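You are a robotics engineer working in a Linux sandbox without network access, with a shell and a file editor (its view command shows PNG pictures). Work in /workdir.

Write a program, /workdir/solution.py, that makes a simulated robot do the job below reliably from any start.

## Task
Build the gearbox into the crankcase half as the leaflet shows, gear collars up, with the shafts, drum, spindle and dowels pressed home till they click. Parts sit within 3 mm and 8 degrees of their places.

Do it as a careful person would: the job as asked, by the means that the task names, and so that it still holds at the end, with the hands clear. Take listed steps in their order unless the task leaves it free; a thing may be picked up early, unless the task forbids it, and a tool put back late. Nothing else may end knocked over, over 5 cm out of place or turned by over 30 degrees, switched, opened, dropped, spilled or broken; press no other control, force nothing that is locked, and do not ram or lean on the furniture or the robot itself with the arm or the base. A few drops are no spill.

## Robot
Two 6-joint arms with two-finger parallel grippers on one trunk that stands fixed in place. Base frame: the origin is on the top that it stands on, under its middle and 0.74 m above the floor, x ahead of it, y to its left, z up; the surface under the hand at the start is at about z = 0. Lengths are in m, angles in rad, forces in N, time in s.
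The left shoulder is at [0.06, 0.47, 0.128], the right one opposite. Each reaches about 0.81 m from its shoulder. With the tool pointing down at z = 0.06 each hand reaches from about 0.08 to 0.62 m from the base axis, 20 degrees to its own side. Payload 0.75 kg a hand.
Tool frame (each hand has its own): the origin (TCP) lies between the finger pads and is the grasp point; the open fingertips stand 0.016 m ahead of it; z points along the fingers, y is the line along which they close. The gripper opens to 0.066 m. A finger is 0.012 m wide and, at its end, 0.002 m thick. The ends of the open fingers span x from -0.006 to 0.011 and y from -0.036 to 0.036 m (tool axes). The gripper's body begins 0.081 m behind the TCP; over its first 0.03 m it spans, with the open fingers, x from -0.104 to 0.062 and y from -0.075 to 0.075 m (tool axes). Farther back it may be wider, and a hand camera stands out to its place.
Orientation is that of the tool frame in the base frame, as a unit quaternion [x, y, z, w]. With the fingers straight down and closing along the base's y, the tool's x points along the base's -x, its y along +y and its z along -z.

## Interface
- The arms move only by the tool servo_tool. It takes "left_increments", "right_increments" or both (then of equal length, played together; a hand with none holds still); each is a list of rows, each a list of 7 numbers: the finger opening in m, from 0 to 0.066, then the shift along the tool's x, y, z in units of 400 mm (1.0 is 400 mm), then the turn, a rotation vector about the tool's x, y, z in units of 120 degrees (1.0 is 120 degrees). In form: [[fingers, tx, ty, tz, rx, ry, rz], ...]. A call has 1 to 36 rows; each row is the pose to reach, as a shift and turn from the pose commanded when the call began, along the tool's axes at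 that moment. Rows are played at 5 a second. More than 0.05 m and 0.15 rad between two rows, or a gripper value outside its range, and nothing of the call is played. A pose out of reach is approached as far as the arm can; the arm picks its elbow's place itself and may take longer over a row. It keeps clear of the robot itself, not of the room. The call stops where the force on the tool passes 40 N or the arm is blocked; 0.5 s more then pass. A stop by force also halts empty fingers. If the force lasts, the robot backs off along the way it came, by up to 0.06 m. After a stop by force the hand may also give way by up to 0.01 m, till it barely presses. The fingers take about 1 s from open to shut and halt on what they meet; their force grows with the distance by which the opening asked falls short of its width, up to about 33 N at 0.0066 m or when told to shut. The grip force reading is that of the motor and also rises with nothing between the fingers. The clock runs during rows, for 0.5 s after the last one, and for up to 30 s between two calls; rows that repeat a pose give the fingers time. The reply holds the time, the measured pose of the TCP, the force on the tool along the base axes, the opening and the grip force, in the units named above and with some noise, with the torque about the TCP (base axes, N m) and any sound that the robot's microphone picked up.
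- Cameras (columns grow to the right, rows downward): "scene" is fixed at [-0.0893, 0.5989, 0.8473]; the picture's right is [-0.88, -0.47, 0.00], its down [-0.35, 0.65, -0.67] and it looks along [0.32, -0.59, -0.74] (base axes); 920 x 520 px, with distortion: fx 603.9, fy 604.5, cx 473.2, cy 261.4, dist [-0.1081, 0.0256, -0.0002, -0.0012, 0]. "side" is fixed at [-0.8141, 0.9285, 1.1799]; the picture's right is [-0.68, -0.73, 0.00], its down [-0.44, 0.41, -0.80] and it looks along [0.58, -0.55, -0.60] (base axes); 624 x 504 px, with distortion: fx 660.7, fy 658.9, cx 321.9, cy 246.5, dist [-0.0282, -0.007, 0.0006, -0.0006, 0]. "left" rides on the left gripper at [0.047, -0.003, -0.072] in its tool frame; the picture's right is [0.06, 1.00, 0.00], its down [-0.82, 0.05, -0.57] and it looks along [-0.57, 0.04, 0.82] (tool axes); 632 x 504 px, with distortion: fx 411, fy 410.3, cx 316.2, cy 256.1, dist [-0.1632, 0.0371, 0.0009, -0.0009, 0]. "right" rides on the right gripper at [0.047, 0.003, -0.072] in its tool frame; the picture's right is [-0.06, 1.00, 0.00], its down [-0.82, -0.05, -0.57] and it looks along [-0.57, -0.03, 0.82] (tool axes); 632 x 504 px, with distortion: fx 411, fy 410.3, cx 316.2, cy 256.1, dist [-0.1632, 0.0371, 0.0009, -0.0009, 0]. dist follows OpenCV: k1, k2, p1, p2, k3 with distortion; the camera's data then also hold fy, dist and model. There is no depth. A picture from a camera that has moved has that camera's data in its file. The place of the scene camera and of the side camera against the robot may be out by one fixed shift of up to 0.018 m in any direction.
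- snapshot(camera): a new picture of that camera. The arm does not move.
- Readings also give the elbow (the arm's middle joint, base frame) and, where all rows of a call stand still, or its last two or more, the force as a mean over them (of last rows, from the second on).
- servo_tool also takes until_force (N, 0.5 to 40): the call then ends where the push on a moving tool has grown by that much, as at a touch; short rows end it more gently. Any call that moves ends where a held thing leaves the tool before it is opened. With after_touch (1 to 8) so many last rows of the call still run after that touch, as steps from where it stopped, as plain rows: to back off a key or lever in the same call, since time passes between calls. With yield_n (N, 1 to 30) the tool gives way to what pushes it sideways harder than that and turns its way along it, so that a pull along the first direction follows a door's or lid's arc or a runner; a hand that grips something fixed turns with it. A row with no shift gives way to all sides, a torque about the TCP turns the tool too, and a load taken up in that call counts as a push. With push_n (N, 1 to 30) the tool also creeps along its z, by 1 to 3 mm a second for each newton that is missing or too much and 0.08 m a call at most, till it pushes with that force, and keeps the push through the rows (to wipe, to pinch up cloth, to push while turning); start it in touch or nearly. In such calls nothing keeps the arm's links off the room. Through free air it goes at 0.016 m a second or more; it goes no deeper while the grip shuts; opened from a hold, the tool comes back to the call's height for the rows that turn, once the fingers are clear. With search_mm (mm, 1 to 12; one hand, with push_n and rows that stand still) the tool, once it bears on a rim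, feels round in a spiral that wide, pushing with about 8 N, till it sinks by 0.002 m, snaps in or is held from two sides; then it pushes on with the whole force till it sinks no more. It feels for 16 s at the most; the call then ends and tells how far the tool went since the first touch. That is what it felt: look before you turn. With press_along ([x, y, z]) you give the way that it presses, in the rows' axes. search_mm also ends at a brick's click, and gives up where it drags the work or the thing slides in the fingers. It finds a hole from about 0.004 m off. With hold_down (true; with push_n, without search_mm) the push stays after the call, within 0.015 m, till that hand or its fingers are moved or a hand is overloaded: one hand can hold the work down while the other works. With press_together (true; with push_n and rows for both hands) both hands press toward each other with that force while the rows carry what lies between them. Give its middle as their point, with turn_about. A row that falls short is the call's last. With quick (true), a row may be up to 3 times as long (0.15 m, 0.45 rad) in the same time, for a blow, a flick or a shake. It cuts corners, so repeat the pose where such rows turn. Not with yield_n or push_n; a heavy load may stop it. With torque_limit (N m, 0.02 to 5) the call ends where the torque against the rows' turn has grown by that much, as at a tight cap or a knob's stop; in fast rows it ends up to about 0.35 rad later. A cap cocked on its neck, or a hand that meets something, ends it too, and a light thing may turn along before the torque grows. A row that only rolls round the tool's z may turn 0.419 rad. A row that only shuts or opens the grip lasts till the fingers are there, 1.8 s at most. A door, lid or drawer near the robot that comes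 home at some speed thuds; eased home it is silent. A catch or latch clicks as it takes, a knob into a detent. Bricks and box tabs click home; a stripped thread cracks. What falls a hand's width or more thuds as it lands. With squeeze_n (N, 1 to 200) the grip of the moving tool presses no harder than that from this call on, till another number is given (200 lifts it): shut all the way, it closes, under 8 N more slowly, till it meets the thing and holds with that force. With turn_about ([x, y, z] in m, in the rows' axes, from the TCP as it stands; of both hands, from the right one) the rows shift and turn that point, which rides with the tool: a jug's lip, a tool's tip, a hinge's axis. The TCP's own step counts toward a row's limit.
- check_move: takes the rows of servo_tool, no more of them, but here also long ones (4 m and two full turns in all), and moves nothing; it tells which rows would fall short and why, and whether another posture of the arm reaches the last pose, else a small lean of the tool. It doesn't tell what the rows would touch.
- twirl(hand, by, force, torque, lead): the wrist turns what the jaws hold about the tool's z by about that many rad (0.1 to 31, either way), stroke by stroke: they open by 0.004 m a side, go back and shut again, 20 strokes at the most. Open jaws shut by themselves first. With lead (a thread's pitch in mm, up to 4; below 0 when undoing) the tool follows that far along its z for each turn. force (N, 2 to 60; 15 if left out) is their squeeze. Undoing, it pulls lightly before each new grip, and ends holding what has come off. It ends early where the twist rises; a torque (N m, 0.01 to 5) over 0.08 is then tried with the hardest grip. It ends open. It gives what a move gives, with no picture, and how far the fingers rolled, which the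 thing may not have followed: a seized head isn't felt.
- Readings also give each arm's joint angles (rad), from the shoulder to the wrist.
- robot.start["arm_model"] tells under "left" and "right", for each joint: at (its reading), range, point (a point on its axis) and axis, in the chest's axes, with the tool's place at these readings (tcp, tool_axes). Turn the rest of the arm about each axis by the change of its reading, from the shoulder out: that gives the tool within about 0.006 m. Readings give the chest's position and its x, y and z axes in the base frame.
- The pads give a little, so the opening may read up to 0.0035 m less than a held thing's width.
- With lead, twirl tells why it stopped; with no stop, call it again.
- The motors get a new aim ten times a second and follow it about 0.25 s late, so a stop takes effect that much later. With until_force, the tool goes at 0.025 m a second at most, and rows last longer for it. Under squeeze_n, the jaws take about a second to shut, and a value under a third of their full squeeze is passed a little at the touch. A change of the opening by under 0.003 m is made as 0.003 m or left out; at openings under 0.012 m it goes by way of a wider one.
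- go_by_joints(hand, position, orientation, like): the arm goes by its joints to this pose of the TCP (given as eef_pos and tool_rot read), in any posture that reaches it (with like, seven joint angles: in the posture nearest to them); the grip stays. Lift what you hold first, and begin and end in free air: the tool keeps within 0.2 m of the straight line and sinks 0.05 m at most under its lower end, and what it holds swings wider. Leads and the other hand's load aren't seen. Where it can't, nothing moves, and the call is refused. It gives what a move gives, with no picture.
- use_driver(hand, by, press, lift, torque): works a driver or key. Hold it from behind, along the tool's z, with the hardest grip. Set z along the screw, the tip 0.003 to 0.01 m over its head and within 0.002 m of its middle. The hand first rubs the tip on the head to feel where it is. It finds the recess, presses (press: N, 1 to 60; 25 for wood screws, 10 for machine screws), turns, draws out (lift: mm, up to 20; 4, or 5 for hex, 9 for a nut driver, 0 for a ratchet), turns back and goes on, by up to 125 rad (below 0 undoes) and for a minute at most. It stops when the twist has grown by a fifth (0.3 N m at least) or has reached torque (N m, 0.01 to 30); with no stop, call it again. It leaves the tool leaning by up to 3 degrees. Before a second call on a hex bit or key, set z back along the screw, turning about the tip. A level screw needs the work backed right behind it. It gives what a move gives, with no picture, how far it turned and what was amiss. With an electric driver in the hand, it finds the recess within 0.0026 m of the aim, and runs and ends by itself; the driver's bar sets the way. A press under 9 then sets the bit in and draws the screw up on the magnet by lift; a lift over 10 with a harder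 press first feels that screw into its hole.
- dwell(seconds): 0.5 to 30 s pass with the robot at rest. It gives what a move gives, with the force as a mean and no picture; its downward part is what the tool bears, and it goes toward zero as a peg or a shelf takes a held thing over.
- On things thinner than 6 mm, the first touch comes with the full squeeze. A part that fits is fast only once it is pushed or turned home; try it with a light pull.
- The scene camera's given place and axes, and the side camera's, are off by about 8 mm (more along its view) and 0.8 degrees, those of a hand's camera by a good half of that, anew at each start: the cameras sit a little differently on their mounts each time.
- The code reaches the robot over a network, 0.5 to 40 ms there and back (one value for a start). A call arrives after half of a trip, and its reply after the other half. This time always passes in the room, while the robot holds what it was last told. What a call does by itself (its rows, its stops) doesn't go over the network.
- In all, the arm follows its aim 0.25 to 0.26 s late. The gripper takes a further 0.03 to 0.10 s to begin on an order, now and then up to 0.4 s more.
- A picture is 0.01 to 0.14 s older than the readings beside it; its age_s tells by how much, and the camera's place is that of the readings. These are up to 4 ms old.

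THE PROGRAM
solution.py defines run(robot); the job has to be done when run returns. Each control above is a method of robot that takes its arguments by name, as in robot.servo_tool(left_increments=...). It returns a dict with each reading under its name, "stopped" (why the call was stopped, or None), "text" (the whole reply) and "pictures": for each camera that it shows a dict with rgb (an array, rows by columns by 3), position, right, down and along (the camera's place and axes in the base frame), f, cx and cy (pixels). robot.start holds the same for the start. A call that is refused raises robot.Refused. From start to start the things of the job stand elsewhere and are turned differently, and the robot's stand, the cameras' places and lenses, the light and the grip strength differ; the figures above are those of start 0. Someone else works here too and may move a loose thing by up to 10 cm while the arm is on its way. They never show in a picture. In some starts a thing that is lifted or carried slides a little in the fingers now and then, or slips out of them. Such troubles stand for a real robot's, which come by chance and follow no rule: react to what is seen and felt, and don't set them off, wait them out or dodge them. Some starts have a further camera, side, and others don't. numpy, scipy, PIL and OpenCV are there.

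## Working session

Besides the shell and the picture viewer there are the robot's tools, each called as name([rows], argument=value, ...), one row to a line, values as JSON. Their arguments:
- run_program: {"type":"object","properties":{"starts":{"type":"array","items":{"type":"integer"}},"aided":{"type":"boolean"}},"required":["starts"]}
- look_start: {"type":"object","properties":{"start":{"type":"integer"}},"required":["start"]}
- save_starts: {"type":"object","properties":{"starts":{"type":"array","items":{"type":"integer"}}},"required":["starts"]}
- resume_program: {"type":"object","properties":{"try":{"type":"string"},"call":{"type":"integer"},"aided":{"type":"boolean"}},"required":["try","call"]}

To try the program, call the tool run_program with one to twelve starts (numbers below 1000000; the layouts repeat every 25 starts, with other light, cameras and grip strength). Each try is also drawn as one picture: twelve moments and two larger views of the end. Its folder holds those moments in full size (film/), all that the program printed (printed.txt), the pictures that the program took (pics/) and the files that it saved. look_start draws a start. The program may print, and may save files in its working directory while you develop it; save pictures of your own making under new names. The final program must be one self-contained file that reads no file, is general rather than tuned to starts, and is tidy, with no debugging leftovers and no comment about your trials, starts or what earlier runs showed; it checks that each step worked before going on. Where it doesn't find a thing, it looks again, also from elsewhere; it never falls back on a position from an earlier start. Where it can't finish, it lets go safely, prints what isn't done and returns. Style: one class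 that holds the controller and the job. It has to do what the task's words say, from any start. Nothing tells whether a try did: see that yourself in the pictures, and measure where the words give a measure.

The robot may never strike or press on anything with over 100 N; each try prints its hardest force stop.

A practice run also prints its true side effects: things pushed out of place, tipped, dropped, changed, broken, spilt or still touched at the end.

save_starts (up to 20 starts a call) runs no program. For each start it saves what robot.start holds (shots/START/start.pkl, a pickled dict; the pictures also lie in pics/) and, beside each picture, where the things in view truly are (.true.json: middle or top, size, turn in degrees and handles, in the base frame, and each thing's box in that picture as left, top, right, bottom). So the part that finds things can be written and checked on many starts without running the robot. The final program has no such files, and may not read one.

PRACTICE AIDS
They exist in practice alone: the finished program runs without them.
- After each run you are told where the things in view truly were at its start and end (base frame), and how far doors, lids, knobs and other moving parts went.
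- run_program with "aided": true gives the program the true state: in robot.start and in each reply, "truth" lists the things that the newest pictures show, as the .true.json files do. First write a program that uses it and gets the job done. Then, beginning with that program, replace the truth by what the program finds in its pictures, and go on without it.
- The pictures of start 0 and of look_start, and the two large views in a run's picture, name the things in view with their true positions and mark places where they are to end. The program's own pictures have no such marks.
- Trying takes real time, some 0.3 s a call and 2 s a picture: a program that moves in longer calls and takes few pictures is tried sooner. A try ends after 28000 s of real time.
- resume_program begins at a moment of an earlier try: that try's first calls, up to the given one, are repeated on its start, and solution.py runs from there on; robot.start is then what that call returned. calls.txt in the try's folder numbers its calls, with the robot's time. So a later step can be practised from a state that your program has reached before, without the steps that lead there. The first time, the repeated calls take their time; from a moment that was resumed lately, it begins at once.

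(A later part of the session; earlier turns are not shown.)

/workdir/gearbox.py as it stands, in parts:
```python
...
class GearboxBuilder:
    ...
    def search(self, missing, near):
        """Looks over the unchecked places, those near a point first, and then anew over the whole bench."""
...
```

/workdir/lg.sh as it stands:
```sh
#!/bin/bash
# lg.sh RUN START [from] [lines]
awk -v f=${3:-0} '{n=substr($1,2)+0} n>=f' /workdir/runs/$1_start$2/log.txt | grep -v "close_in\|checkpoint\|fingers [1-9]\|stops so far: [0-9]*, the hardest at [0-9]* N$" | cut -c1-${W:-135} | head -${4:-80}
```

```bash
cd /workdir && for s in 6 9; do echo "=== $s"; grep -E "plan|STAGE|SLIP|FORGET|look_down|seat|heard|stopped|force|blocked" runs/033_start$s/log.txt | grep -v "stops so far: [0-9]*, the hardest at [0-9]* N$" | cut -c1-170 | head -120; done
```

```text
=== 6
[62 125s] plan mainshaft [425.6 360.3  50. ] cost 2.0 left (90, 20) to [325.8   4.   28.4] 2s
[120 180s]    <servo_tool> None | heard: snap
[124 182s] STAGE 0 mainshaft done
[124 182s] plan countershaft [428.2 309.6  50. ] cost 4.2 left (120, 20) to [325.9 -36.   28.4] 0s
[304 319s] plan countershaft [426.7 309.6  51.4] cost 4.2 left (120, 20) to [325.9 -36.   28.4] 0s
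[342 350s]    <servo_tool> None | heard: snap
[346 353s] STAGE 1 countershaft done
[346 355s] plan largest countershaft gear [ 219.1 -199.6    8. ] cost 1.8 right (-150, 10) to [325.9 -36.   39.9] 3s
[393 401s]    seat moved [-0.1 -0.   0.6] rot [ 0.2 -0.3  0. ] tilt 0.3 found 0.57  drop 7.4 -> up 0.6
[394 402s] STAGE 2 largest countershaft gear done
[394 404s] plan small mainshaft gear [215.7 177.4   8. ] cost 2.5 left (170, 20) to [325.8   4.   55.9] 2s
[461 464s]    seat moved [ 0.  -0.1  0.5] rot [-0.3  0.2  0.1] tilt 0.4 found 0.19  drop 51.1 -> up -0.1
[462 465s] STAGE 3 small mainshaft gear done
[462 466s] plan large countershaft gear [105.9 -27.3   8. ] cost 4.1 right (160, 30) to [325.9 -36.   55.9] 1s
[503 501s]    seat moved [0.1 0.1 0.5] rot [-0.3 -0.1 -0.9] tilt 0.2 found 0.53  drop 0.6 -> up 0.5
[504 502s] STAGE 4 large countershaft gear done
[504 503s] plan shift fork [84.3 71.8  8. ] cost 12.8 left (-130, 50) to [116.4 -40.3   0. ] 1s
[529 526s] plan shift fork [120. -60.   8.] cost 7.8 right (180, 30) to [361.5 -15.9  65.9] 0s
[610 591s]    seat moved [-0.2  0.1  0.2] rot [ 0.3 -0.4  0.7] tilt 0.4 found 0.46  drop 1.0 -> up 0.2
[611 592s] STAGE 5 shift fork done
[611 594s] plan medium mainshaft gear [302.3 203.    8. ] cost 2.8 left (-80, -10) to [325.8   4.   71.9] 2s
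[642 622s]    seat moved [ 0.  -0.1 -0.2] rot [  3.  -17.6   1.5] tilt 17.9 found 0.18  drop 26.6 -> up 0.1
[643 623s] STAGE 6 medium mainshaft gear done
[643 625s] plan small countershaft gear [ 315.1 -354.8    8. ] cost 2.8 right (10, -10) to [325.9 -36.   71.9] 2s
[678 661s]    seat moved [-0.3  0.1  0.6] rot [-0.3 -0.2  0.7] tilt 0.3 found 0.62  drop 29.5 -> up 0.6
[679 662s] STAGE 7 small countershaft gear done
[679 662s] plan shift fork [162.7  43.5   8. ] cost 6.0 right (160, 20) to [361.5 -15.9  81.9] 1s
[713 692s]    seat moved [0.1 0.1 0.1] rot [-0.1 -0.9  0.4] tilt 0.9 found 0.49  drop 0.4 -> up 0.1
[714 693s] STAGE 8 shift fork done
[714 695s] plan large mainshaft gear [265.  318.1   6. ] cost 3.0 left (180, 20) to [325.8   4.   87.9] 2s
[749 730s]    seat moved [ 0.2 -0.7 -0.1] rot [-0.2  0.7 -0.4] tilt 0.7 found 0.49  drop 8.0 -> up -0.1
[750 731s] STAGE 9 large mainshaft gear done
[750 732s] plan smallest countershaft gear [ 569.4 -319.9    6. ] cost 2.9 right (170, -10) to [325.9 -36.   87.9] 2s
[794 778s]    seat moved [0.1 0.4 0.6] rot [-0.1 -0.4  0.2] tilt 0.4 found 0.66  drop 0.3 -> up 0.6
[795 779s] STAGE 10 smallest countershaft gear done
[795 784s] plan thrust washer [ 449.3 -197.5   25. ] cost 5.6 right (-40, 10) to [325.8   4.  100.9] 5s
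[823 813s]    seat moved [ 0.1  0.  -0.1] rot [-0.   0.1 -0.1] tilt 0.1 found 0.51  drop 5.5 -> up -0.1
[824 814s] STAGE 11 thrust washer done
[824 821s] plan thrust washer [ 449.  -253.8   25. ] cost 5.4 right (0, -10) to [325.9 -36.  100.9] 7s
[881 887s]    seat moved [-0.1  0.1  0.8] rot [-0.  -0.2  0.1] tilt 0.2 found 0.67  drop 3.0 -> up 0.8
[882 889s] STAGE 12 thrust washer done
[882 889s] plan kick spindle [429.9 202.1  58. ] cost 3.9 left (60, 20) to [302.3 -73.8  28.4] 0s
[1041 1117s] plan kick spindle [431.2 203.   57.5] cost 3.9 left (60, 20) to [302.3 -73.8  28.4] 1s
[1089 1175s]    <servo_tool> None | heard: snap
[1093 1178s] STAGE 13 kick spindle done
[1093 1195s] plan shift drum [419.7 101.8  26.9] cost 10.3 left (53, 6) to [ 91.1 112.4  15. ] 17s
[1123 1233s] plan shift drum [120. 140.  15.] cost 6.7 left (-136, 45) to [388.8 -15.8  28.4] 6s
[1177 1283s]    seat moved [0.3 0.  0.5] rot [ 0.5 -0.   0.2] tilt 0.5 found 0.60  drop 4.1 -> up 0.5
[1190 1293s]    <servo_tool> None | heard: snap
[1193 1294s] STAGE 14 shift drum done
[1193 1297s] plan kick pinion [189.5 254.2   5. ] cost 11.6 left (170, 20) to [302.3 -73.8  44.9] 2s
[1224 1328s]    seat moved [ 0.1  0.  -0.7] rot [-0.4  1.2  0.2] tilt 1.3 found 0.14  drop 38.4 -> NOT SEEN
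[1228 1334s] look_down 302.2931809232917 -73.83424082964545 260 right missing []
[1228 1335s]    seat moved [ 0.  -0.1  0.2] rot [ 1.7  0.1 -4.9] tilt 0.0 found 0.46  drop 38.4 -> up 0.2
[1228 1335s] STAGE 15 kick pinion done
[1228 1335s] plan oil strainer [ 402.7 -262.3   33. ] cost 6.9 right (0, -10) to [282.7  25.9  26.9] 0s
[1256 1364s]    seat moved [ 0.2  0.2 -0.3] rot [-0.1 -0.  -0.3] tilt 0.1 found 0.69  drop 1.3 -> up -0.3
[1257 1365s] STAGE 16 oil strainer done
[1257 1377s] plan case dowel [212.6  25.8   5. ] cost 11.7 left (-162, 10) to [151.9 211.1   4.9] 11s
[1282 1406s] plan case dowel [160.  220.    4.9] cost 16.3 left (48, 10) to [130.2 213.6   4.9] 6s
[1307 1436s] plan case dowel [120.  220.    4.9] cost 8.0 left (148, 30) to [275.6  75.9  44.9] 4s
[1382 1510s]    seat moved [-0.4  0.1  0.6] rot [ 0.3 -0.2  0.4] tilt 0.6 found 0.53  drop 3.2 -> up 0.6
[1401 1543s] plan case dowel [275.6  75.9  56.9] cost 27.3 left (40, -45) to [ 314.  -209.6    5. ] 17s
[1426 1573s] plan case dowel [ 320. -220.    5.] cost 10.6 right (120, 45) to [275.6  75.9  44.9] 4s
[1586 1747s] plan case dowel [ 313.  -215.9    5.9] cost 10.1 right (119, 50) to [275.6  75.9  44.9] 4s
[1754 1927s] plan case dowel [ 313.5 -214.9    6. ] cost 10.1 right (119, 50) to [275.6  75.9  44.9] 5s
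[1886 2069s]    <servo_tool> stopped in row 4 (right hand): the force on the tool passed its limit at 40 N (the readings are from after the stop); the commanded pose is n
[1896 2081s]    <servo_tool> stopped in row 2 (right hand): the force on the tool passed its limit at 47 N (the readings are from after the stop); the commanded pose is n
[1899 2083s]    <servo_tool> stopped in row 3 (right hand): the force on the tool passed its limit at 41 N (the readings are from after the stop); the commanded pose is n
[1913 2105s] plan case dowel [ 313.3 -214.7    6. ] cost 10.2 right (119, 50) to [275.6  75.9  44.9] 5s
[1957 2159s]    seat moved [0.  0.2 0.6] rot [-0.4 -0.  -0.3] tilt 0.5 found 0.49  drop 4.3 -> up 0.6
[1970 2175s] STAGE 17 case dowel done
[1970 2185s] plan case dowel [ 256.3 -295.6    5. ] cost 7.8 right (-106, 30) to [378.  -89.8  44.9] 10s
[2134 2368s] plan case dowel [ 255.9 -296.5    5.4] cost 8.1 right (-113, 30) to [378.  -89.8  44.9] 9s
[2222 2453s]    <servo_tool> stopped in row 2 (right hand): the force on the tool passed its limit at 51 N (the readings are from after the stop); the commanded pose is n
[2232 2461s]    <servo_tool> stopped in row 3 (right hand): the force on the tool passed its limit at 51 N (the readings are from after the stop); the commanded pose is n
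[2235 2463s]    <servo_tool> stopped in row 4 (right hand): the force on the tool passed its limit at 51 N (the readings are from after the stop); the commanded pose is n
[2244 2470s]    <servo_tool> stopped in row 3 (right hand): the force on the tool passed its limit at 47 N (the readings are from after the stop); the commanded pose is n
[2246 2472s]    <servo_tool> stopped in row 4 (right hand): the force on the tool passed its limit at 44 N (the readings are from after the stop); the commanded pose is n
[2248 2473s]    <servo_tool> stopped in row 3 (right hand): the force on the tool passed its limit at 49 N (the readings are from after the stop); the commanded pose is n
[2267 2489s]    <servo_tool> stopped in row 3 (right hand): the force on the tool passed its limit at 47 N (the readings are from after the stop); the commanded pose is n
[2269 2490s]    <servo_tool> stopped in row 4 (right hand): the force on the tool passed its limit at 48 N (the readings are from after the stop); the commanded pose is n
[2278 2497s]    <servo_tool> stopped in row 2 (right hand): the force on the tool passed its limit at 45 N (the readings are from after the stop); the commanded pose is n
[2281 2499s]    <servo_tool> stopped in row 2 (right hand): the force on the tool passed its limit at 49 N (the readings are from after the stop); the commanded pose is n
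[2283 2500s]    <servo_tool> stopped in row 4 (right hand): the force on the tool passed its limit at 43 N (the readings are from after the stop); the commanded pose is n
[2293 2508s]    <servo_tool> stopped in row 3 (right hand): the force on the tool passed its limit at 47 N (the readings are from after the stop); the commanded pose is n
[2295 2510s]    <servo_tool> stopped in row 4 (right hand): the force on the tool passed its limit at 47 N (the readings are from after the stop); the commanded pose is n
[2305 2518s]    <servo_tool> stopped in row 2 (right hand): the force on the tool passed its limit at 50 N (the readings are from after the stop); the commanded pose is n
[2308 2519s]    <servo_tool> stopped in row 3 (right hand): the force on the tool passed its limit at 56 N (the readings are from after the stop); the commanded pose is n
[2322 2539s] plan case dowel [ 257.1 -295.4    5.5] cost 8.2 right (-113, 30) to [378.  -89.8  44.9] 9s
[2448 2653s]    <servo_tool> stopped in row 2 (right hand): the force on the tool passed its limit at 41 N (the readings are from after the stop); the commanded pose is n
[2450 2654s]    <servo_tool> stopped in row 3 (right hand): the force on the tool passed its limit at 47 N (the readings are from after the stop); the commanded pose is n
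[2452 2655s]    <servo_tool> stopped in row 3 (right hand): the force on the tool passed its limit at 53 N (the readings are from after the stop); the commanded pose is n
[2466 2666s]    <servo_tool> stopped in row 2 (right hand): the force on the tool passed its limit at 41 N (the readings are from after the stop); the commanded pose is n
[2478 2677s]    <servo_tool> stopped in row 2 (right hand): the force on the tool passed its limit at 40 N (the readings are from after the stop); the commanded pose is n
[2492 2701s] plan case dowel [ 259.1 -292.6    5.3] cost 8.4 right (67, 45) to [378.  -89.8  44.9] 9s
[2538 2745s]    seat moved [-0.1  0.3  0.6] rot [-0.2 -0.1 -0.2] tilt 0.3 found 0.50  drop 4.1 -> up 0.6
[2555 2757s] STAGE 18 case dowel done
=== 9
[64 122s] look_down 400.0 -4.0 250 right missing ['shift drum', 'kick pinion']
[66 130s] look_down 252.0 -68.0 250 right missing ['shift drum', 'kick pinion']
[69 137s] look_down 318.0 126.0 250 left missing ['shift drum', 'kick pinion']
[71 140s] look_down 480.0 84.0 250 left missing ['shift drum', 'kick pinion']
[73 145s] look_down 452.0 478.0 250 left missing ['shift drum']
[77 154s] look_down 704.0 -262.0 250 right missing ['shift drum']
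[80 159s] look_down 34.0 -318.0 250 right missing ['shift drum']
[83 164s] look_down 564.0 458.0 250 left missing ['shift drum']
[86 169s] look_down 716.0 286.0 250 left missing ['shift drum']
[90 174s] look_down 228.0 -408.0 250 right missing ['shift drum']
[93 178s] look_down 244.0 16.0 250 left missing ['shift drum']
[96 184s] look_down 714.0 504.0 250 left missing ['shift drum']
[98 187s] look_down 312.0 418.0 250 left missing ['shift drum']
[100 190s] look_down 172.0 520.0 250 left missing ['shift drum']
[103 196s] look_down 726.0 -364.0 250 right missing ['shift drum']
[107 201s] look_down 6.0 150.0 250 left missing ['shift drum']
[110 206s] look_down 724.0 352.0 250 left missing ['shift drum']
[110 207s] look_down 10.0 364.0 250 None missing ['shift drum']
[112 209s] look_down 326.0 2.0 290 left missing ['shift drum']
[114 213s] look_down 430.0 46.0 290 left missing ['shift drum']
[117 219s] look_down 334.0 -128.0 290 right missing ['shift drum']
[120 223s] look_down 162.0 50.0 290 left missing ['shift drum']
[123 229s] look_down 126.0 -158.0 290 right missing ['shift drum']
[126 234s] look_down 110.0 196.0 290 left missing ['shift drum']
[129 237s] look_down 252.0 -340.0 290 right missing ['shift drum']
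[132 243s] look_down 596.0 266.0 290 left missing ['shift drum']
[134 247s] look_down 442.0 410.0 290 left missing ['shift drum']
[136 251s] look_down 254.0 420.0 290 left missing ['shift drum']
[139 257s] look_down 662.0 -282.0 290 right missing ['shift drum']
[141 260s] look_down 354.0 -446.0 290 right missing ['shift drum']
[143 264s] look_down 24.0 -104.0 290 right missing ['shift drum']
[146 268s] look_down 36.0 308.0 290 left missing ['shift drum']
[149 272s] look_down 578.0 -444.0 290 right missing ['shift drum']
[152 277s] look_down 128.0 -332.0 290 right missing ['shift drum']
[155 281s] look_down 708.0 280.0 290 left missing ['shift drum']
[157 283s] look_down 708.0 400.0 290 left missing ['shift drum']
[159 286s] look_down 500.0 72.0 290 left missing ['shift drum']
[159 287s] plan mainshaft [382.8 337.9  50. ] cost 1.9 left (100, 20) to [326.    2.1  28.5] 1s
[322 414s] plan mainshaft [383.8 338.8  51.2] cost 1.9 left (100, 20) to [326.    2.1  28.5] 1s
[326 417s] FORGET mainshaft
[328 418s] look_down 384.0 338.0 250 left missing ['mainshaft']
[328 423s] plan mainshaft [374.4 377.3  10.1] cost 7.8 left (-78, 0) to [205.9 263.6  10.1] 3s
[348 447s] plan mainshaft [200.  220.   10.1] cost 5.0 left (82, 30) to [326.    2.1  28.5] 1s
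[515 563s] plan mainshaft [199.4 219.4   9.8] cost 5.0 left (83, 30) to [326.    2.1  28.5] 1s
[639 648s]    seat moved [ 0.1 -0.   0.5] rot [ 0.2 -0.3  0.5] tilt 0.6 found 0.50  drop 4.1 -> up 0.5
[650 657s]    <servo_tool> None | heard: snap
[652 658s] STAGE 0 mainshaft done
[652 658s] plan countershaft [392.8 287.9  50. ] cost 4.2 left (70, 20) to [325.7 -37.9  28.5] 0s
[808 769s]    <servo_tool> None | heard: snap
[812 772s] STAGE 1 countershaft done
[812 774s] plan largest countershaft gear [ 287.  -304.2    8. ] cost 2.0 right (-170, 10) to [325.7 -37.9  40. ] 2s
[856 813s]    seat moved [-0.3  0.1  0.6] rot [ 0.2 -0.3  0.3] tilt 0.4 found 0.54  drop 64.2 -> up 0.6
[857 814s] STAGE 2 largest countershaft gear done
[857 820s] plan small mainshaft gear [230.2  52.9  16. ] cost 3.8 left (170, 10) to [326.    2.1  56. ] 6s
[901 864s]    seat moved [ 0.1 -0.1  0.7] rot [ 2.5 16.4 -0.7] tilt 16.6 found 0.17  drop 50.7 -> up -0.1
[902 865s] STAGE 3 small mainshaft gear done
[902 867s] plan large countershaft gear [ 426.3 -409.1    8. ] cost 2.3 right (60, -10) to [325.7 -37.9  56. ] 2s
[944 924s]    seat moved [0.2 0.2 0.7] rot [-0.  -0.4 -0.4] tilt 0.4 found 0.63  drop 48.4 -> up 0.7
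[945 926s] STAGE 4 large countershaft gear done
[945 929s] plan shift fork [587.3 273.8   8. ] cost 8.9 left (130, -20) to [174.7  73.6   0. ] 4s
[971 970s] plan shift fork [160.  60.   8.] cost 4.1 left (-110, 30) to [361.5 -18.2  66. ] 1s
[1012 1021s]    seat moved [ 0.2 -0.1 -0.4] rot [-2.2 14.  -4.7] tilt 14.0 found 0.19  drop 17.8 -> up 5.3
[1013 1025s] plan shift fork [344.5 -28.1  80.7] cost 5.0 right (-30, -20) to [361.5 -18.2  66. ] 1s
[1048 1073s]    seat moved [ 0.3 -0.2 -0.2] rot [-0.1 -0.2  0.1] tilt 0.2 found 0.62  drop 2.0 -> up -0.2
[1049 1074s] STAGE 5 shift fork done
[1049 1075s] plan medium mainshaft gear [ 97.7 -18.8   8. ] cost 5.9 left (-160, 30) to [326.    2.1  72. ] 1s
[1080 1116s]    seat moved [ 0.1  0.  -0.4] rot [ -1.6 -10.1   1.1] tilt 10.3 found 0.18  drop 32.5 -> up 0.6
[1081 1118s] STAGE 6 medium mainshaft gear done
[1081 1120s] plan small countershaft gear [ 202.1 -143.3    8. ] cost 2.8 right (170, 10) to [325.7 -37.9  72. ] 2s
[1140 1186s]    seat moved [-0.2  0.2  0.5] rot [ 0.1 -0.3 -0.3] tilt 0.3 found 0.56  drop 35.5 -> up 0.5
[1141 1187s] STAGE 7 small countershaft gear done
[1141 1187s] plan shift fork [ 81.6 151.    8. ] cost 6.1 left (60, -30) to [361.5 -18.2  82. ] 0s
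[1174 1219s]    seat moved [-0.  -0.1 -0.2] rot [ 0.   0.1 -0.2] tilt 0.1 found 0.57  drop 1.1 -> up -0.2
[1175 1220s] STAGE 8 shift fork done
[1175 1221s] plan large mainshaft gear [289.3 311.5   6. ] cost 2.9 left (110, 20) to [326.    2.1  88. ] 2s
[1265 1304s]    seat moved [ 0.  -0.8 -0.1] rot [-0.1  0.7  0. ] tilt 0.7 found 0.48  drop 2.4 -> up -0.1
[1266 1304s] STAGE 9 large mainshaft gear done
[1266 1306s] plan smallest countershaft gear [473.4 -78.4   6. ] cost 3.7 right (50, 20) to [325.7 -37.9  88. ] 2s
[1297 1337s]    seat moved [-0.3 -0.2  0.4] rot [ 0.2 -0.6  0.1] tilt 0.6 found 0.53  drop 0.1 -> up 0.4
[1298 1338s] STAGE 10 smallest countershaft gear done
[1298 1341s] plan thrust washer [ 449.8 -214.2   25. ] cost 5.7 right (150, -10) to [326.    2.1 101. ] 3s
[1325 1373s]    seat moved [ 0.3 -0.5 -0.4] rot [ 0.1  0.  -0.4] tilt 0.0 found 0.58  drop 3.7 -> up -0.4
[1326 1374s] STAGE 11 thrust washer done
[1326 1377s] plan thrust washer [ 446.9 -268.    25. ] cost 5.4 right (-10, -10) to [325.7 -37.9 101. ] 3s
[1364 1413s]    seat moved [ 0.3  0.2 -0.1] rot [-0. -0. -0.] tilt 0.1 found 0.73  drop 4.1 -> up -0.1
[1365 1414s] STAGE 12 thrust washer done
[1365 1414s] plan kick spindle [414.4 182.7  58. ] cost 4.0 left (30, 30) to [301.7 -75.5  28.5] 0s
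[1534 1577s] plan kick spindle [416.5 184.3  57.6] cost 4.0 left (30, 30) to [301.7 -75.5  28.5] 0s
[1700 1731s] plan kick spindle [414.5 185.4  57.8] cost 4.0 left (30, 30) to [301.7 -75.5  28.5] 0s
[1704 1734s] FORGET kick spindle
[1706 1736s] look_down 414.0 186.0 250 left missing ['kick spindle']
[1706 1739s] plan kick spindle [330.1 183.1  12.2] cost 5.5 left (-67, 50) to [301.7 -75.5  28.5] 2s
[1884 1901s] plan kick spindle [332.4 181.9  11.1] cost 5.9 left (-66, 50) to [301.7 -75.5  28.5] 2s
[2064 2057s] plan kick spindle [336.8 184.3  11.5] cost 6.1 left (-67, 50) to [301.7 -75.5  28.5] 2s
[2228 2223s] plan kick spindle [336.9 185.6  11.5] cost 6.1 left (-67, 50) to [301.7 -75.5  28.5] 2s
[2290 2282s]    seat moved [ 0.2 -0.2  0.3] rot [0.1 0.1 0.2] tilt 0.2 found 0.70  drop 4.9 -> up 0.3
[2301 2293s]    <servo_tool> None | heard: snap
[2303 2294s] STAGE 13 kick spindle done
[2303 2317s] plan shift drum [515.1   0.6  15. ] cost 13.8 left (-2, 32) to [161.4  60.   15. ] 23s
[2323 2356s] plan shift drum [160.  20.  15.] cost 7.9 right (88, 46) to [388.8 -18.4  28.5] 11s
[2329 2365s] FORGET shift drum
[2332 2370s] look_down 160.0 20.0 250 left missing ['shift drum']
[2332 2382s] plan shift drum [144.6  20.5  15. ] cost 8.4 right (89, 51) to [388.8 -18.4  28.5] 11s
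[2507 2558s] plan shift drum [145.2  21.9  14.3] cost 8.4 right (88, 51) to [388.8 -18.4  28.5] 11s
[2577 2619s]    <servo_tool> None | heard: snap
[2581 2621s] STAGE 14 shift drum done
[2581 2626s] plan kick pinion [478.4  84.4   5. ] cost 13.7 left (-40, 20) to [301.7 -75.5  45. ] 5s
[2613 2656s]    seat moved [-0.1 -0.1  0.4] rot [-0.2 -0.5  0.3] tilt 0.6 found 0.10  drop 42.9 -> up -0.2
[2614 2658s] STAGE 15 kick pinion done
[2614 2658s] plan oil strainer [ 400.6 -274.6   33. ] cost 7.0 right (-3, -10) to [283.1  24.4  27. ] 0s
[2781 2817s]    seat moved [-0.9 -0.2 -0.4] rot [ 0.4  0.2 -0.2] tilt 0.3 found 0.55  drop 11.9 -> up -0.4
[2782 2820s] STAGE 16 oil strainer done
[2782 2825s] plan case dowel [ 208.8 -329.9    5. ] cost 10.1 right (134, 50) to [276.5  74.4  45. ] 5s
[2815 2867s]    seat moved [-0.2  0.1  0.4] rot [-0.2  0.2 -0. ] tilt 0.3 found 0.52  drop 6.3 -> up 0.4
[2833 2905s] plan case dowel [276.5  74.4  57. ] cost 16.4 left (60, -35) to [200. 232.   5.] 18s
[2860 2941s] plan case dowel [200. 220.   5.] cost 7.1 left (90, 30) to [276.5  74.4  45. ] 6s
[2929 3010s]    seat moved [-0.4 -0.3  1.3] rot [ 0.2 -0.3  0.5] tilt 0.6 found 0.43  drop 4.5 -> up 1.3
[2940 3022s]    <servo_tool> None | heard: snap
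[2943 3024s] STAGE 17 case dowel done
[2943 3037s] plan case dowel [  96.4 -218.9    5. ] cost 12.8 right (-167, 25) to [162.6 -31.7   4.9] 13s
```

```bash
cd /workdir && W=150 ./lg.sh 033 6 124 90
```

```text
[124 182s] STAGE 0 mainshaft done
[124 182s] plan countershaft [428.2 309.6  50. ] cost 4.2 left (120, 20) to [325.9 -36.   28.4] 0s
[127 187s]    rest moved [-2.   0.3  1.4] rot [0.1 0.  0.1] tilt 0.0 found 0.79  
[129 188s]    rest moved [ 0.4 -0.2  0. ] rot [0.  0.  0.1] tilt 0.0 found 0.75  
[134 191s]    fingers 0 -> 13.9 tool moved [-0.1  0.1 -0.5]
[136 193s]    held moved [-0.  -0.1 -0. ] rot [ 0.5  0.5 -0.1] tilt 0.3 found 0.64  w 13.9
[139 198s]    held moved [-0.   0.2  0. ] rot [-0.1  0.1  0. ] tilt 0.6 found 0.60  w 13.9
[141 200s]    held moved [-0.1 -0.2 -0. ] rot [ 0.1 -0.1 -0. ] tilt 0.3 found 0.56  w 13.9
[141 201s]    drift [ 1.4 -0.2  0.7] 0.51
[148 205s]    line_up 7 -> [-0.   0.4  3. ]
[150 206s]    lower 2 to 28.1 got 40.7 [ 1.2 -1.5  0. ] F [ 2. -5.  4.]
[153 208s]    held moved [0.2 0.3 0. ] rot [-0.3  0.4  0.1] tilt 0.6 found 0.53  w 13.9
[153 209s]    drift [ 1.2 -0.5  0.5] 0.52
[159 213s]    line_up 6 -> [ 0.  -0.1  4.1]
[161 214s]    lower 2 to 28.0 got 40.7 [ 1.3 -1.   0.2] F [ 3. -7.  5.]
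[164 217s]    held moved [ 0.1 -0.6 -0. ] rot [-0.  -0.1  0. ] tilt 0.4 found 0.51  w 13.9
[164 217s]    drift [ 1.4 -0.3  0.6] 0.52
[172 223s]    line_up 8 -> [-0.9 -0.1  0.6]
[173 223s]    lower 1 to 28.1 got 40.5 [ 0.  -1.6 -0.1] F [ 1. -2.  2.]
[176 225s]    held moved [ 0.  -0.2 -0. ] rot [-0.  -0.1  0. ] tilt 0.3 found 0.49  w 13.9
[176 226s]    drift [1.3 0.  0.6] 0.53
[184 230s]    line_up 8 -> [-0.5  1.1  1.3]
[185 231s]    lower 1 to 28.0 got 40.8 [ 1.7 -2.2  0.2] F [ 2. -0.  6.]
[188 234s]    held moved [ 0.1 -0.4 -0. ] rot [-0.  -0.2  0. ] tilt 0.5 found 0.50  w 13.9
[188 234s]    drift [ 1.2 -0.2  0.5] 0.52
[194 238s]    line_up 6 -> [ 0.2 -0.7  1.7]
[195 238s]    lower 1 to 28.0 got 40.8 [ 1.6 -2.9  0.3] F [-0. -1.  2.]
[198 241s]    held moved [ 0.1 -0.  -0. ] rot [-0.1 -0.   0. ] tilt 0.2 found 0.58  w 13.9
[198 241s]    drift [ 1.2 -0.2  0.3] 0.52
[201 243s]    line_up 3 -> [-0.2 -0.1  6.6]
[203 245s]    lower 2 to 27.8 got 41.6 [ 1.2 -0.5  1.2] F [-0. -2.  2.]
[206 247s]    held moved [-0.1  0.  -0. ] rot [ 0.  0. -0.] tilt 0.3 found 0.51  w 13.9
[206 248s]    drift [ 1.4 -0.3  0.5] 0.53
[211 251s]    line_up 5 -> [-0.3 -0.2  4.3]
[213 252s]    lower 2 to 28.0 got 40.4 [ 0.5 -1.7 -0.1] F [ 1. -2.  7.]
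[216 255s]    held moved [-0.4  2.6  0.1] rot [-0.   2.2  0. ] tilt 2.3 found 0.52  w 13.9
[216 255s]    drift [ 1.2 -0.3  0.7] 0.52
[224 260s]    line_up 8 -> [0.6 0.4 0.4]
[225 260s]    lower 1 to 28.1 got 40.6 [ 1.7 -1.7 -0.1] F [ 3. -4.  7.]
[228 263s]    held moved [ 0.1 -0.4  0. ] rot [-0.   0.3  0. ] tilt 0.4 found 0.49  w 13.9
[228 263s]    drift [ 1.3 -0.2  0.4] 0.51
[237 269s]    line_up 9 -> [-0.3  1.2  1.4]
[238 269s]    lower 1 to 27.9 got 40.6 [ 1.  -0.9  0.2] F [ 2. -6.  3.]
[241 272s]    held moved [-0.   0.1 -0. ] rot [-0.   0.1  0. ] tilt 0.3 found 0.47  w 13.9
[241 272s]    drift [ 1.4 -0.1  0.6] 0.52
[248 276s]    line_up 7 -> [-0.7  1.   1.7]
[250 277s]    lower 2 to 28.0 got 39.2 [ 0.6 -3.  -1.4] F [ 1. -2.  8.]
[253 279s]    held moved [-0.5  1.9  0.1] rot [ 0.2  2.5 -0.1] tilt 2.3 found 0.49  w 13.9
[253 279s]    drift [1.2 0.1 0.8] 0.52
[262 284s]    line_up 9 -> [-0.5  0.5  1.3]
[263 285s]    lower 1 to 28.2 got 40.5 [ 0.3 -0.1 -0.3] F [ 3. -6.  6.]
[266 287s]    held moved [ 0.1 -0.9 -0. ] rot [ 0.  -0.4 -0. ] tilt 0.5 found 0.49  w 13.9
[266 287s]    drift [ 1.5 -0.1  0.4] 0.55
[274 291s]    line_up 8 -> [-0.  -0.3  1.5]
[276 293s]    lower 2 to 27.8 got 38.6 [-0.6 -2.  -1.8] F [ 2. -4.  7.]
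[279 296s]    held moved [-0.   0.3 -0. ] rot [-0.   0.3  0. ] tilt 0.3 found 0.55  w 13.9
[279 296s]    drift [ 1.3 -0.3  0.4] 0.52
[283 298s]    line_up 4 -> [0.3 0.1 5.6]
[285 300s]    lower 2 to 27.8 got 40.6 [ 1.5 -1.8  0.2] F [ 2. -2.  8.]
[288 302s]    held moved [0.  0.4 0. ] rot [-0.1  0.6  0. ] tilt 0.6 found 0.55  w 13.9
[288 302s]    drift [ 1.4 -0.4  0.5] 0.52
[293 305s]    line_up 5 -> [-0.4  1.   0.9]
[294 306s]    lower 1 to 27.9 got 39.8 [ 0.9 -1.7 -0.7] F [-1. -1.  2.]
[298 314s]    held moved [ 0.3 -1.2 -0. ] rot [-0.2  0.5  0.1] tilt 1.1 found 0.60  w 13.9
[300 316s]    line_up 1 -> [-0.2 -0.4  2. ]
[301 316s]    lower 1 to 50.9 got 61.6 [-0.3 -0.3  1.6] F [ 0. -0.  9.]
[304 319s] plan countershaft [426.7 309.6  51.4] cost 4.2 left (120, 20) to [325.9 -36.   28.4] 0s
[306 320s]    rest moved [-0.7  1.1 -0.2] rot [-0. -0. -0.] tilt 0.0 found 0.79  
[308 322s]    rest moved [ 0.  -0.2 -0.1] rot [ 0.  -0.   0.1] tilt 0.0 found 0.78  
[315 325s]    fingers 0 -> 13.9 tool moved [ 0.1 -0.3  0.3]
[317 327s]    held moved [-0.4  1.   0.3] rot [ 0.1 -0.7 -0. ] tilt 0.8 found 0.68  w 13.9
[319 332s]    held moved [ 0.1 -0.1 -0.1] rot [ 0.1  0.  -0. ] tilt 0.4 found 0.61  w 13.9
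[321 334s]    held moved [ 0.  -0.1  0. ] rot [ 0.  -0.1 -0. ] tilt 0.2 found 0.63  w 13.9
[321 334s]    drift [0.1 0.6 0.4] 0.58
[327 338s]    line_up 6 -> [-0.2  0.4  4.6]
[329 339s]    lower 2 to 27.9 got 40.9 [-0.   0.3  0.4] F [  4. -12.   5.]
[332 342s]    held moved [-0.1  0.1  0. ] rot [-0.2  0.   0.1] tilt 0.1 found 0.64  w 13.9
[332 342s]    drift [0.2 0.6 0.4] 0.58
[335 344s]    line_up 3 -> [ 0.  -0.3  5.4]
[339 347s]    lower 4 to 27.9 got 32.1 [ 1.2 -1.4 -8.3] F [ 0. -1.  1.]
[340 348s]    push [  1.4 -41.3  30.6] F [ 1. -0.  2.]
[341 349s]    push [  1.5 -41.4  29.6] F [ 3. -8. 15.]
[342 350s]    <servo_tool> None | heard: snap
[342 350s]    push [  1.2 -41.7  28.6] F [ 1.  1. 22.]
[346 353s] STAGE 1 countershaft done
[346 355s] plan largest countershaft gear [ 219.1 -199.6    8. ] cost 1.8 right (-150, 10) to [325.9 -36.   39.9] 3s
[350 362s]    rest moved [ 0.6 -0.6  0.6] rot [0.1 0.  0.5] tilt 0.0 found 0.71  
[352 364s]    rest moved [ 0.1 -0.3 -0.2] rot [0.4 0.  2.1] tilt 0.0 found 0.67  
[359 368s]    fingers 0 -> 57.4 tool moved [-0.2  1.3  0. ]
[361 371s]    held moved [-1.3  0.9  0.2] rot [-0.1 -0.1 -0.1] tilt 0.7 found 0.67  w 57.4
```

```bash
cd /workdir && ls -la tmp/gearbox_v*.py && ls runs | tr '\n' ' ' && for v in 2 3 4; do echo "--- v$v"; awk '/def insert/,/def bear_down/' tmp/gearbox_v$v.py | head -50; done
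```

```text
-rw-r--r-- 1 agent agent 44614 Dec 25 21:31 tmp/gearbox_v1.py
-rw-r--r-- 1 agent agent 54396 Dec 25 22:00 tmp/gearbox_v2.py
-rw-r--r-- 1 agent agent 80468 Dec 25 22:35 tmp/gearbox_v3.py
-rw-r--r-- 1 agent agent 83877 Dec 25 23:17 tmp/gearbox_v4.py
003_start3 004_start3 005_start3 006_start3 007_start3 008_start3 008_start5 009_start5 010_start5 011_start3 012_start3 013_start3 014_start3 015_start3 016_start3 017_start3 018_start3 019_start3 020_start3 021_start3 022_start0 022_start13 022_start15 022_start22 022_start6 022_start7 023_start15 023_start3 023_start7 024_start7 025_start7 026_start7 027_start7 028_start7 029_start32 029_start57 029_start7 029_start82 030_start32 030_start57 030_start7 030_start82 031_start7 032_start0 032_start13 032_start15 032_start7 033_start1 033_start2 033_start3 033_start4 033_start5 033_start6 033_start8 033_start9 --- v2
    def insert(self, part, plan, goal):
        """Brings the held part over its place and lowers it home; tells whether it went in."""
        hand = plan.hand
        _, release = self.best_release(hand, part, plan.grip, plan.width, goal, {})
        hover = shift(z=goal.entry + 3 - release[2, 3]) @ release
        self.travel(hand, shift(z=32) @ hover @ part.grip)
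        self.refit_held(part)
        for offset in ((0, 0), (0, 0), (1.5, 0), (-1.5, 0), (0, 1.5), (0, -1.5)):
            self.glide(hand, shift(z=13) @ hover @ part.grip, 5)
            self.refit_held(part)
            foot, place = inverse(part.grip)[:3, 3], hover[:3, 3] + [*offset, 0]
            self.close_in(hand, foot, place)
            self.slide(hand, foot, place - Z * 4)
            for depth in (goal.entry - 7, goal.entry - 15, release[2, 3]):
                place[2] = max(depth, release[2, 3])
                self.slide(hand, foot, place, 4, touching=True)
                short = carry(self.tool(hand), foot)[2] - release[2, 3]
                if short < 2.5:
                    return True
                if short > place[2] - release[2, 3] + 4.5:
                    break
            self.glide(hand, shift(z=goal.entry + 24 - carry(self.tool(hand), foot)[2]) @ self.tool(hand), 6)
        return False

    def let_go(self, part, plan, pose):
        hand = part.hand
        self.set_fingers(hand, min(66, plan.width + 7))
        part.pose, part.fields, self.held = pose, [], None
        self.glide(hand, within_reach(hand, shift(z=max(135 - self.tool(hand)[2, 3], 30)) @ self.tool(hand)))

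    def press_home(self, hand, part):
        """Presses on a part's top with the shut fingertips until it clicks; tells whether it did."""
        top, tip = carry(part.pose, Z * (part.model.height + 2)), np.array([2.5, 0, 16])
        stances = [shift(*top) @ pointing_down(heading * DEG, lean * DEG) @ shift(*-tip)
                   for lean in (0, 8, -8, 15, -15) for heading in range(0, 360, 15)]
        stance = min(stances, key=lambda pose: self.stance_cost(hand, pose, 0, 30, part))
        self.opening[hand] = 0
        self.travel(hand, shift(z=18) @ stance)
        self.close_in(hand, tip, top + Z * 4, 0.8)
        self.slide(hand, tip, top - Z * 2, touching=True)
        rest, clicked = self.joints(hand), False
        for force in (8, 16, 22, 27, 32):
            self.play(hand, [rest] * 2, hold=2, touching=True, push=self.strain(hand, top, -Z * force))
            clicked = "heard" in self.reading["text"]
            if clicked or self.reading["stopped"]:
                break
        self.play(hand, [rest], touching=True)
        self.glide(hand, shift(z=30) @ self.tool(hand))
        return clicked
--- v3
    def insert(self, part, plan):
        """Brings the held part over its place and lowers it home; gives the pose it is to end in, or None."""
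        hand, goal = plan.hand, plan.goal
        _, release = self.best_release(part, plan, goal)
        hover = shift(z=goal.entry + 3 - release[2, 3]) @ release
        self.travel(hand, shift(z=32) @ hover @ part.grip)
        self.refit_held(part)
        for offset in ((0, 0), (0, 0), (1.5, 0), (-1.5, 0), (0, 1.5), (0, -1.5)):
            self.glide(hand, shift(z=13) @ hover @ part.grip, 5)
            self.refit_held(part)
            if not self.holding():
                return None
            foot, place = inverse(part.grip)[:3, 3], hover[:3, 3] + [*offset, 0]
            self.close_in(hand, foot, place)
            self.slide(hand, foot, place - Z * 4)
            for depth in (goal.entry - 7, goal.entry - 15, release[2, 3]):
                place[2] = max(depth, release[2, 3])
                self.slide(hand, foot, place, 4, touching=True)
                short = carry(self.tool(hand), foot)[2] - release[2, 3]
                if short < 2.5:
                    return shift(z=goal.pose[2, 3] - release[2, 3]) @ release
                if short > place[2] - release[2, 3] + 4.5:
                    break
            self.glide(hand, shift(z=goal.entry + 24 - carry(self.tool(hand), foot)[2]) @ self.tool(hand), 6)
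        return None

    def press_home(self, hand, part):
        """Presses on a part's top with the shut fingertips until it clicks; tells whether it did."""
        top, tip = carry(part.pose, Z * (part.model.height + 2)), np.array([2.5, 0, 16])
        stances = [shift(*top) @ pointing_down(heading * DEG, lean * DEG) @ shift(*-tip)
                   for lean in (0, 8, -8, 15, -15) for heading in range(0, 360, 15)]
        stance = min(stances, key=lambda pose: self.stance_cost(hand, pose, 0, 30, part))
        self.opening[hand] = 0
        self.travel(hand, shift(z=18) @ stance)
        self.close_in(hand, tip, top + Z * 4, 0.8)
        self.slide(hand, tip, top - Z * 2, touching=True)
        rest, clicked = self.joints(hand), False
        for force in (8, 16, 22, 27, 32):
            self.play(hand, [rest] * 2, hold=2, touching=True, push=self.strain(hand, top, -Z * force))
            clicked = "heard" in self.reading["text"]
            if clicked or self.reading["stopped"]:
                break
        self.play(hand, [rest], touching=True)
        self.glide(hand, shift(z=30) @ self.tool(hand))
        return clicked

    # ------------------------------------------------------------ the job

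    def build_in(self, stage, part):
        """Does one stage of the leaflet; tells whether it is done."""
--- v4
    def insert(self, part, plan):
        """Brings the held part over its place and lowers it in; gives the pose it is to end in, or None."""
        hand, goal = plan.hand, plan.goal
        _, release = self.best_release(part, plan, goal)
        hover = shift(z=goal.entry + 3 - release[2, 3]) @ release
        self.travel(hand, shift(z=32) @ hover @ part.grip)
        self.refit_held(self.look(hand), part)
        for offset in ((0, 0), (0, 0), (1.5, 0), (-1.5, 0), (0, 1.5), (0, -1.5)):
            self.glide(hand, shift(z=12) @ hover @ part.grip, 5)
            view = self.look(hand)
            self.refit_held(view, part)
            if not self.holding():
                return None
            drift = self.drift(view, hover[:3, 3])
            foot, place = inverse(part.grip)[:3, 3], hover[:3, 3] + drift + [*offset, 0]
            self.close_in(hand, foot, place)
            self.slide(hand, foot, place - Z * 4)
            end = release[2, 3] + drift[2]
            for depth in (goal.entry - 8, goal.entry - 16, end):
                place[2] = max(depth, end)
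                self.slide(hand, foot, place, 4, touching=True)
                height = carry(self.tool(hand), foot)[2]
                if height < goal.entry - 4 and (height < end + 5 or part.model.kind in PRESSED):
                    part.drop = release[2, 3] - goal.pose[2, 3]
                    return shift(z=-part.drop) @ release
                if height > place[2] + 5:
                    break
            self.glide(hand, shift(z=goal.entry + 22 - height) @ self.tool(hand), 6)
        return None

    def bear_down(self, hand, point):
```

```bash
cd /workdir && cat > taps.py <<'EOF'
"""Dev: taps per insertion. usage: taps.py RUNPREFIX..."""
import sys,glob,re
short={'mainshaft':'MS','countershaft':'CS','kick spindle':'SP','shift drum':'DR','kick pinion':'PI','oil strainer':'ST','case dowel':'DO','shift fork':'FK','thrust washer':'W'}
for r in sys.argv[1:]:
    for f in sorted(glob.glob(f'/workdir/runs/{r}*/log.txt')):
        out=[]; cur=None
        for l in open(f):
            m=re.search(r'\] plan (.*?) \[',l)
            if m:
                h=re.search(r'(left|right) \((-?\d+), (-?\d+)\)',l)
                cur=[short.get(m.group(1),'g'),0,'']; out.append(cur)
            elif cur is not None:
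                if '   drift' in l: cur[1]+=1
                if 'seat moved' in l or 'push' in l:
                    if not cur[2]: cur[2]=str(cur[1]-('seat moved' in l))
                if 'FORGET' in l: cur[2]+='F'
                if 'SLIPPED' in l: cur[2]+='S'
                if 'FAILED' in l: cur[2]+='!!'
        print(f.split('/')[-2],' '.join(f'{a}{c if c else ("-" if b==0 else "x%d"%b)}' for a,b,c in out))
EOF
python taps.py 02 03
```

```text
020_start3 
021_start3 
022_start0 
022_start13 
022_start15 
022_start22 
022_start6 
022_start7 
023_start15 MS!!
023_start3 MS0!!
023_start7 MS0 CS0 g- g- g- g- g- g- g- g- g!!
024_start7 MS1 CS2 g1 g3 g1 FK- FK2 g1 g1 FK1 g2 g1 W1 W1 SP1!!
025_start7 SP1 DR2 PI- PI- PI- PI- PI!!
026_start7 PI- PI3 ST6 DO- DO4!!
027_start7 
028_start7 DOx6
029_start32 DOx6
029_start57 DOx6
029_start7 DO- DOx6
029_start82 DO2 DO1
030_start32 DO1 DO1
030_start57 DO1 DO1
030_start7 DO1 DO1
030_start82 DO2 DO- DO1
031_start7 
032_start0 
032_start13 ST3 DOx14 DOF DO6 DO1
032_start15 ST3 DO1 DO1 DOF DOF DOSF DOF DOF DOF DOF DOF DOF DOF DOF!!
032_start7 ST1 DOx14 DOF DOF DOF DOx14 DOF DOx14 DOF DO12 DOF DOF DOF!!
033_start1 MS1 CS1 g1 g2 gF!!
033_start2 MS10 CS11 g2 gF g2 g1 g3 FK- FK2 g4 g2 FKx14 FKx14 FKx14 FKx14 FKx14 FKx14 FKx14 FKx14 FKx14 FKx14 FKx14 FK!!
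033_start3 MS6 CS2 g1 g8 g1 FK4 g1 g2 FK2 g5 g1 W1 W1 SPx14 SPF!!
033_start4 MS2 CSx14 CSF CSF CSF CSF CSF CSF CSF!!
033_start5 MS13 CS1 g1 g3 g1 FK1 g10 g2 FK1 g1 g1 W2 W2 SP2 DR7 PI1 ST1 STx14 ST- ST- ST- ST- ST- ST- ST- ST- ST- ST!!
033_start6 MS4 CSx14 CS2 g1 g4 g1 FK- FK5 g1 g1 FK1 g1 g2 W1 W4 SPx14 SP3 DR- DR4 PI1 ST1 DO- DO- DO6 DO- DOx14 DOx14 DOx14 DO3 DOx14 DOx14 DOx14 DO3
033_start8 MS7 CS2 g4 g5 g1 FK1 g1 g1 FKx14 FK2 g1 g7 W1 W1 SP11 DRx14 DRx14 DR3!!
033_start9 MSx14 MSF MS- MSx14 MS10 CS14 g2 g2 g2 FK- FK2 FK1 g1 g4 FK1 g6 g1 W1 W2 SPx14 SPx14 SPF SPx14 SPx14 SPx14 SP4 DR- DRF DRx14 DR5 PI1 ST12 DO2 DO- DO5 DO- DOx14 DO4 DO- DO3
```

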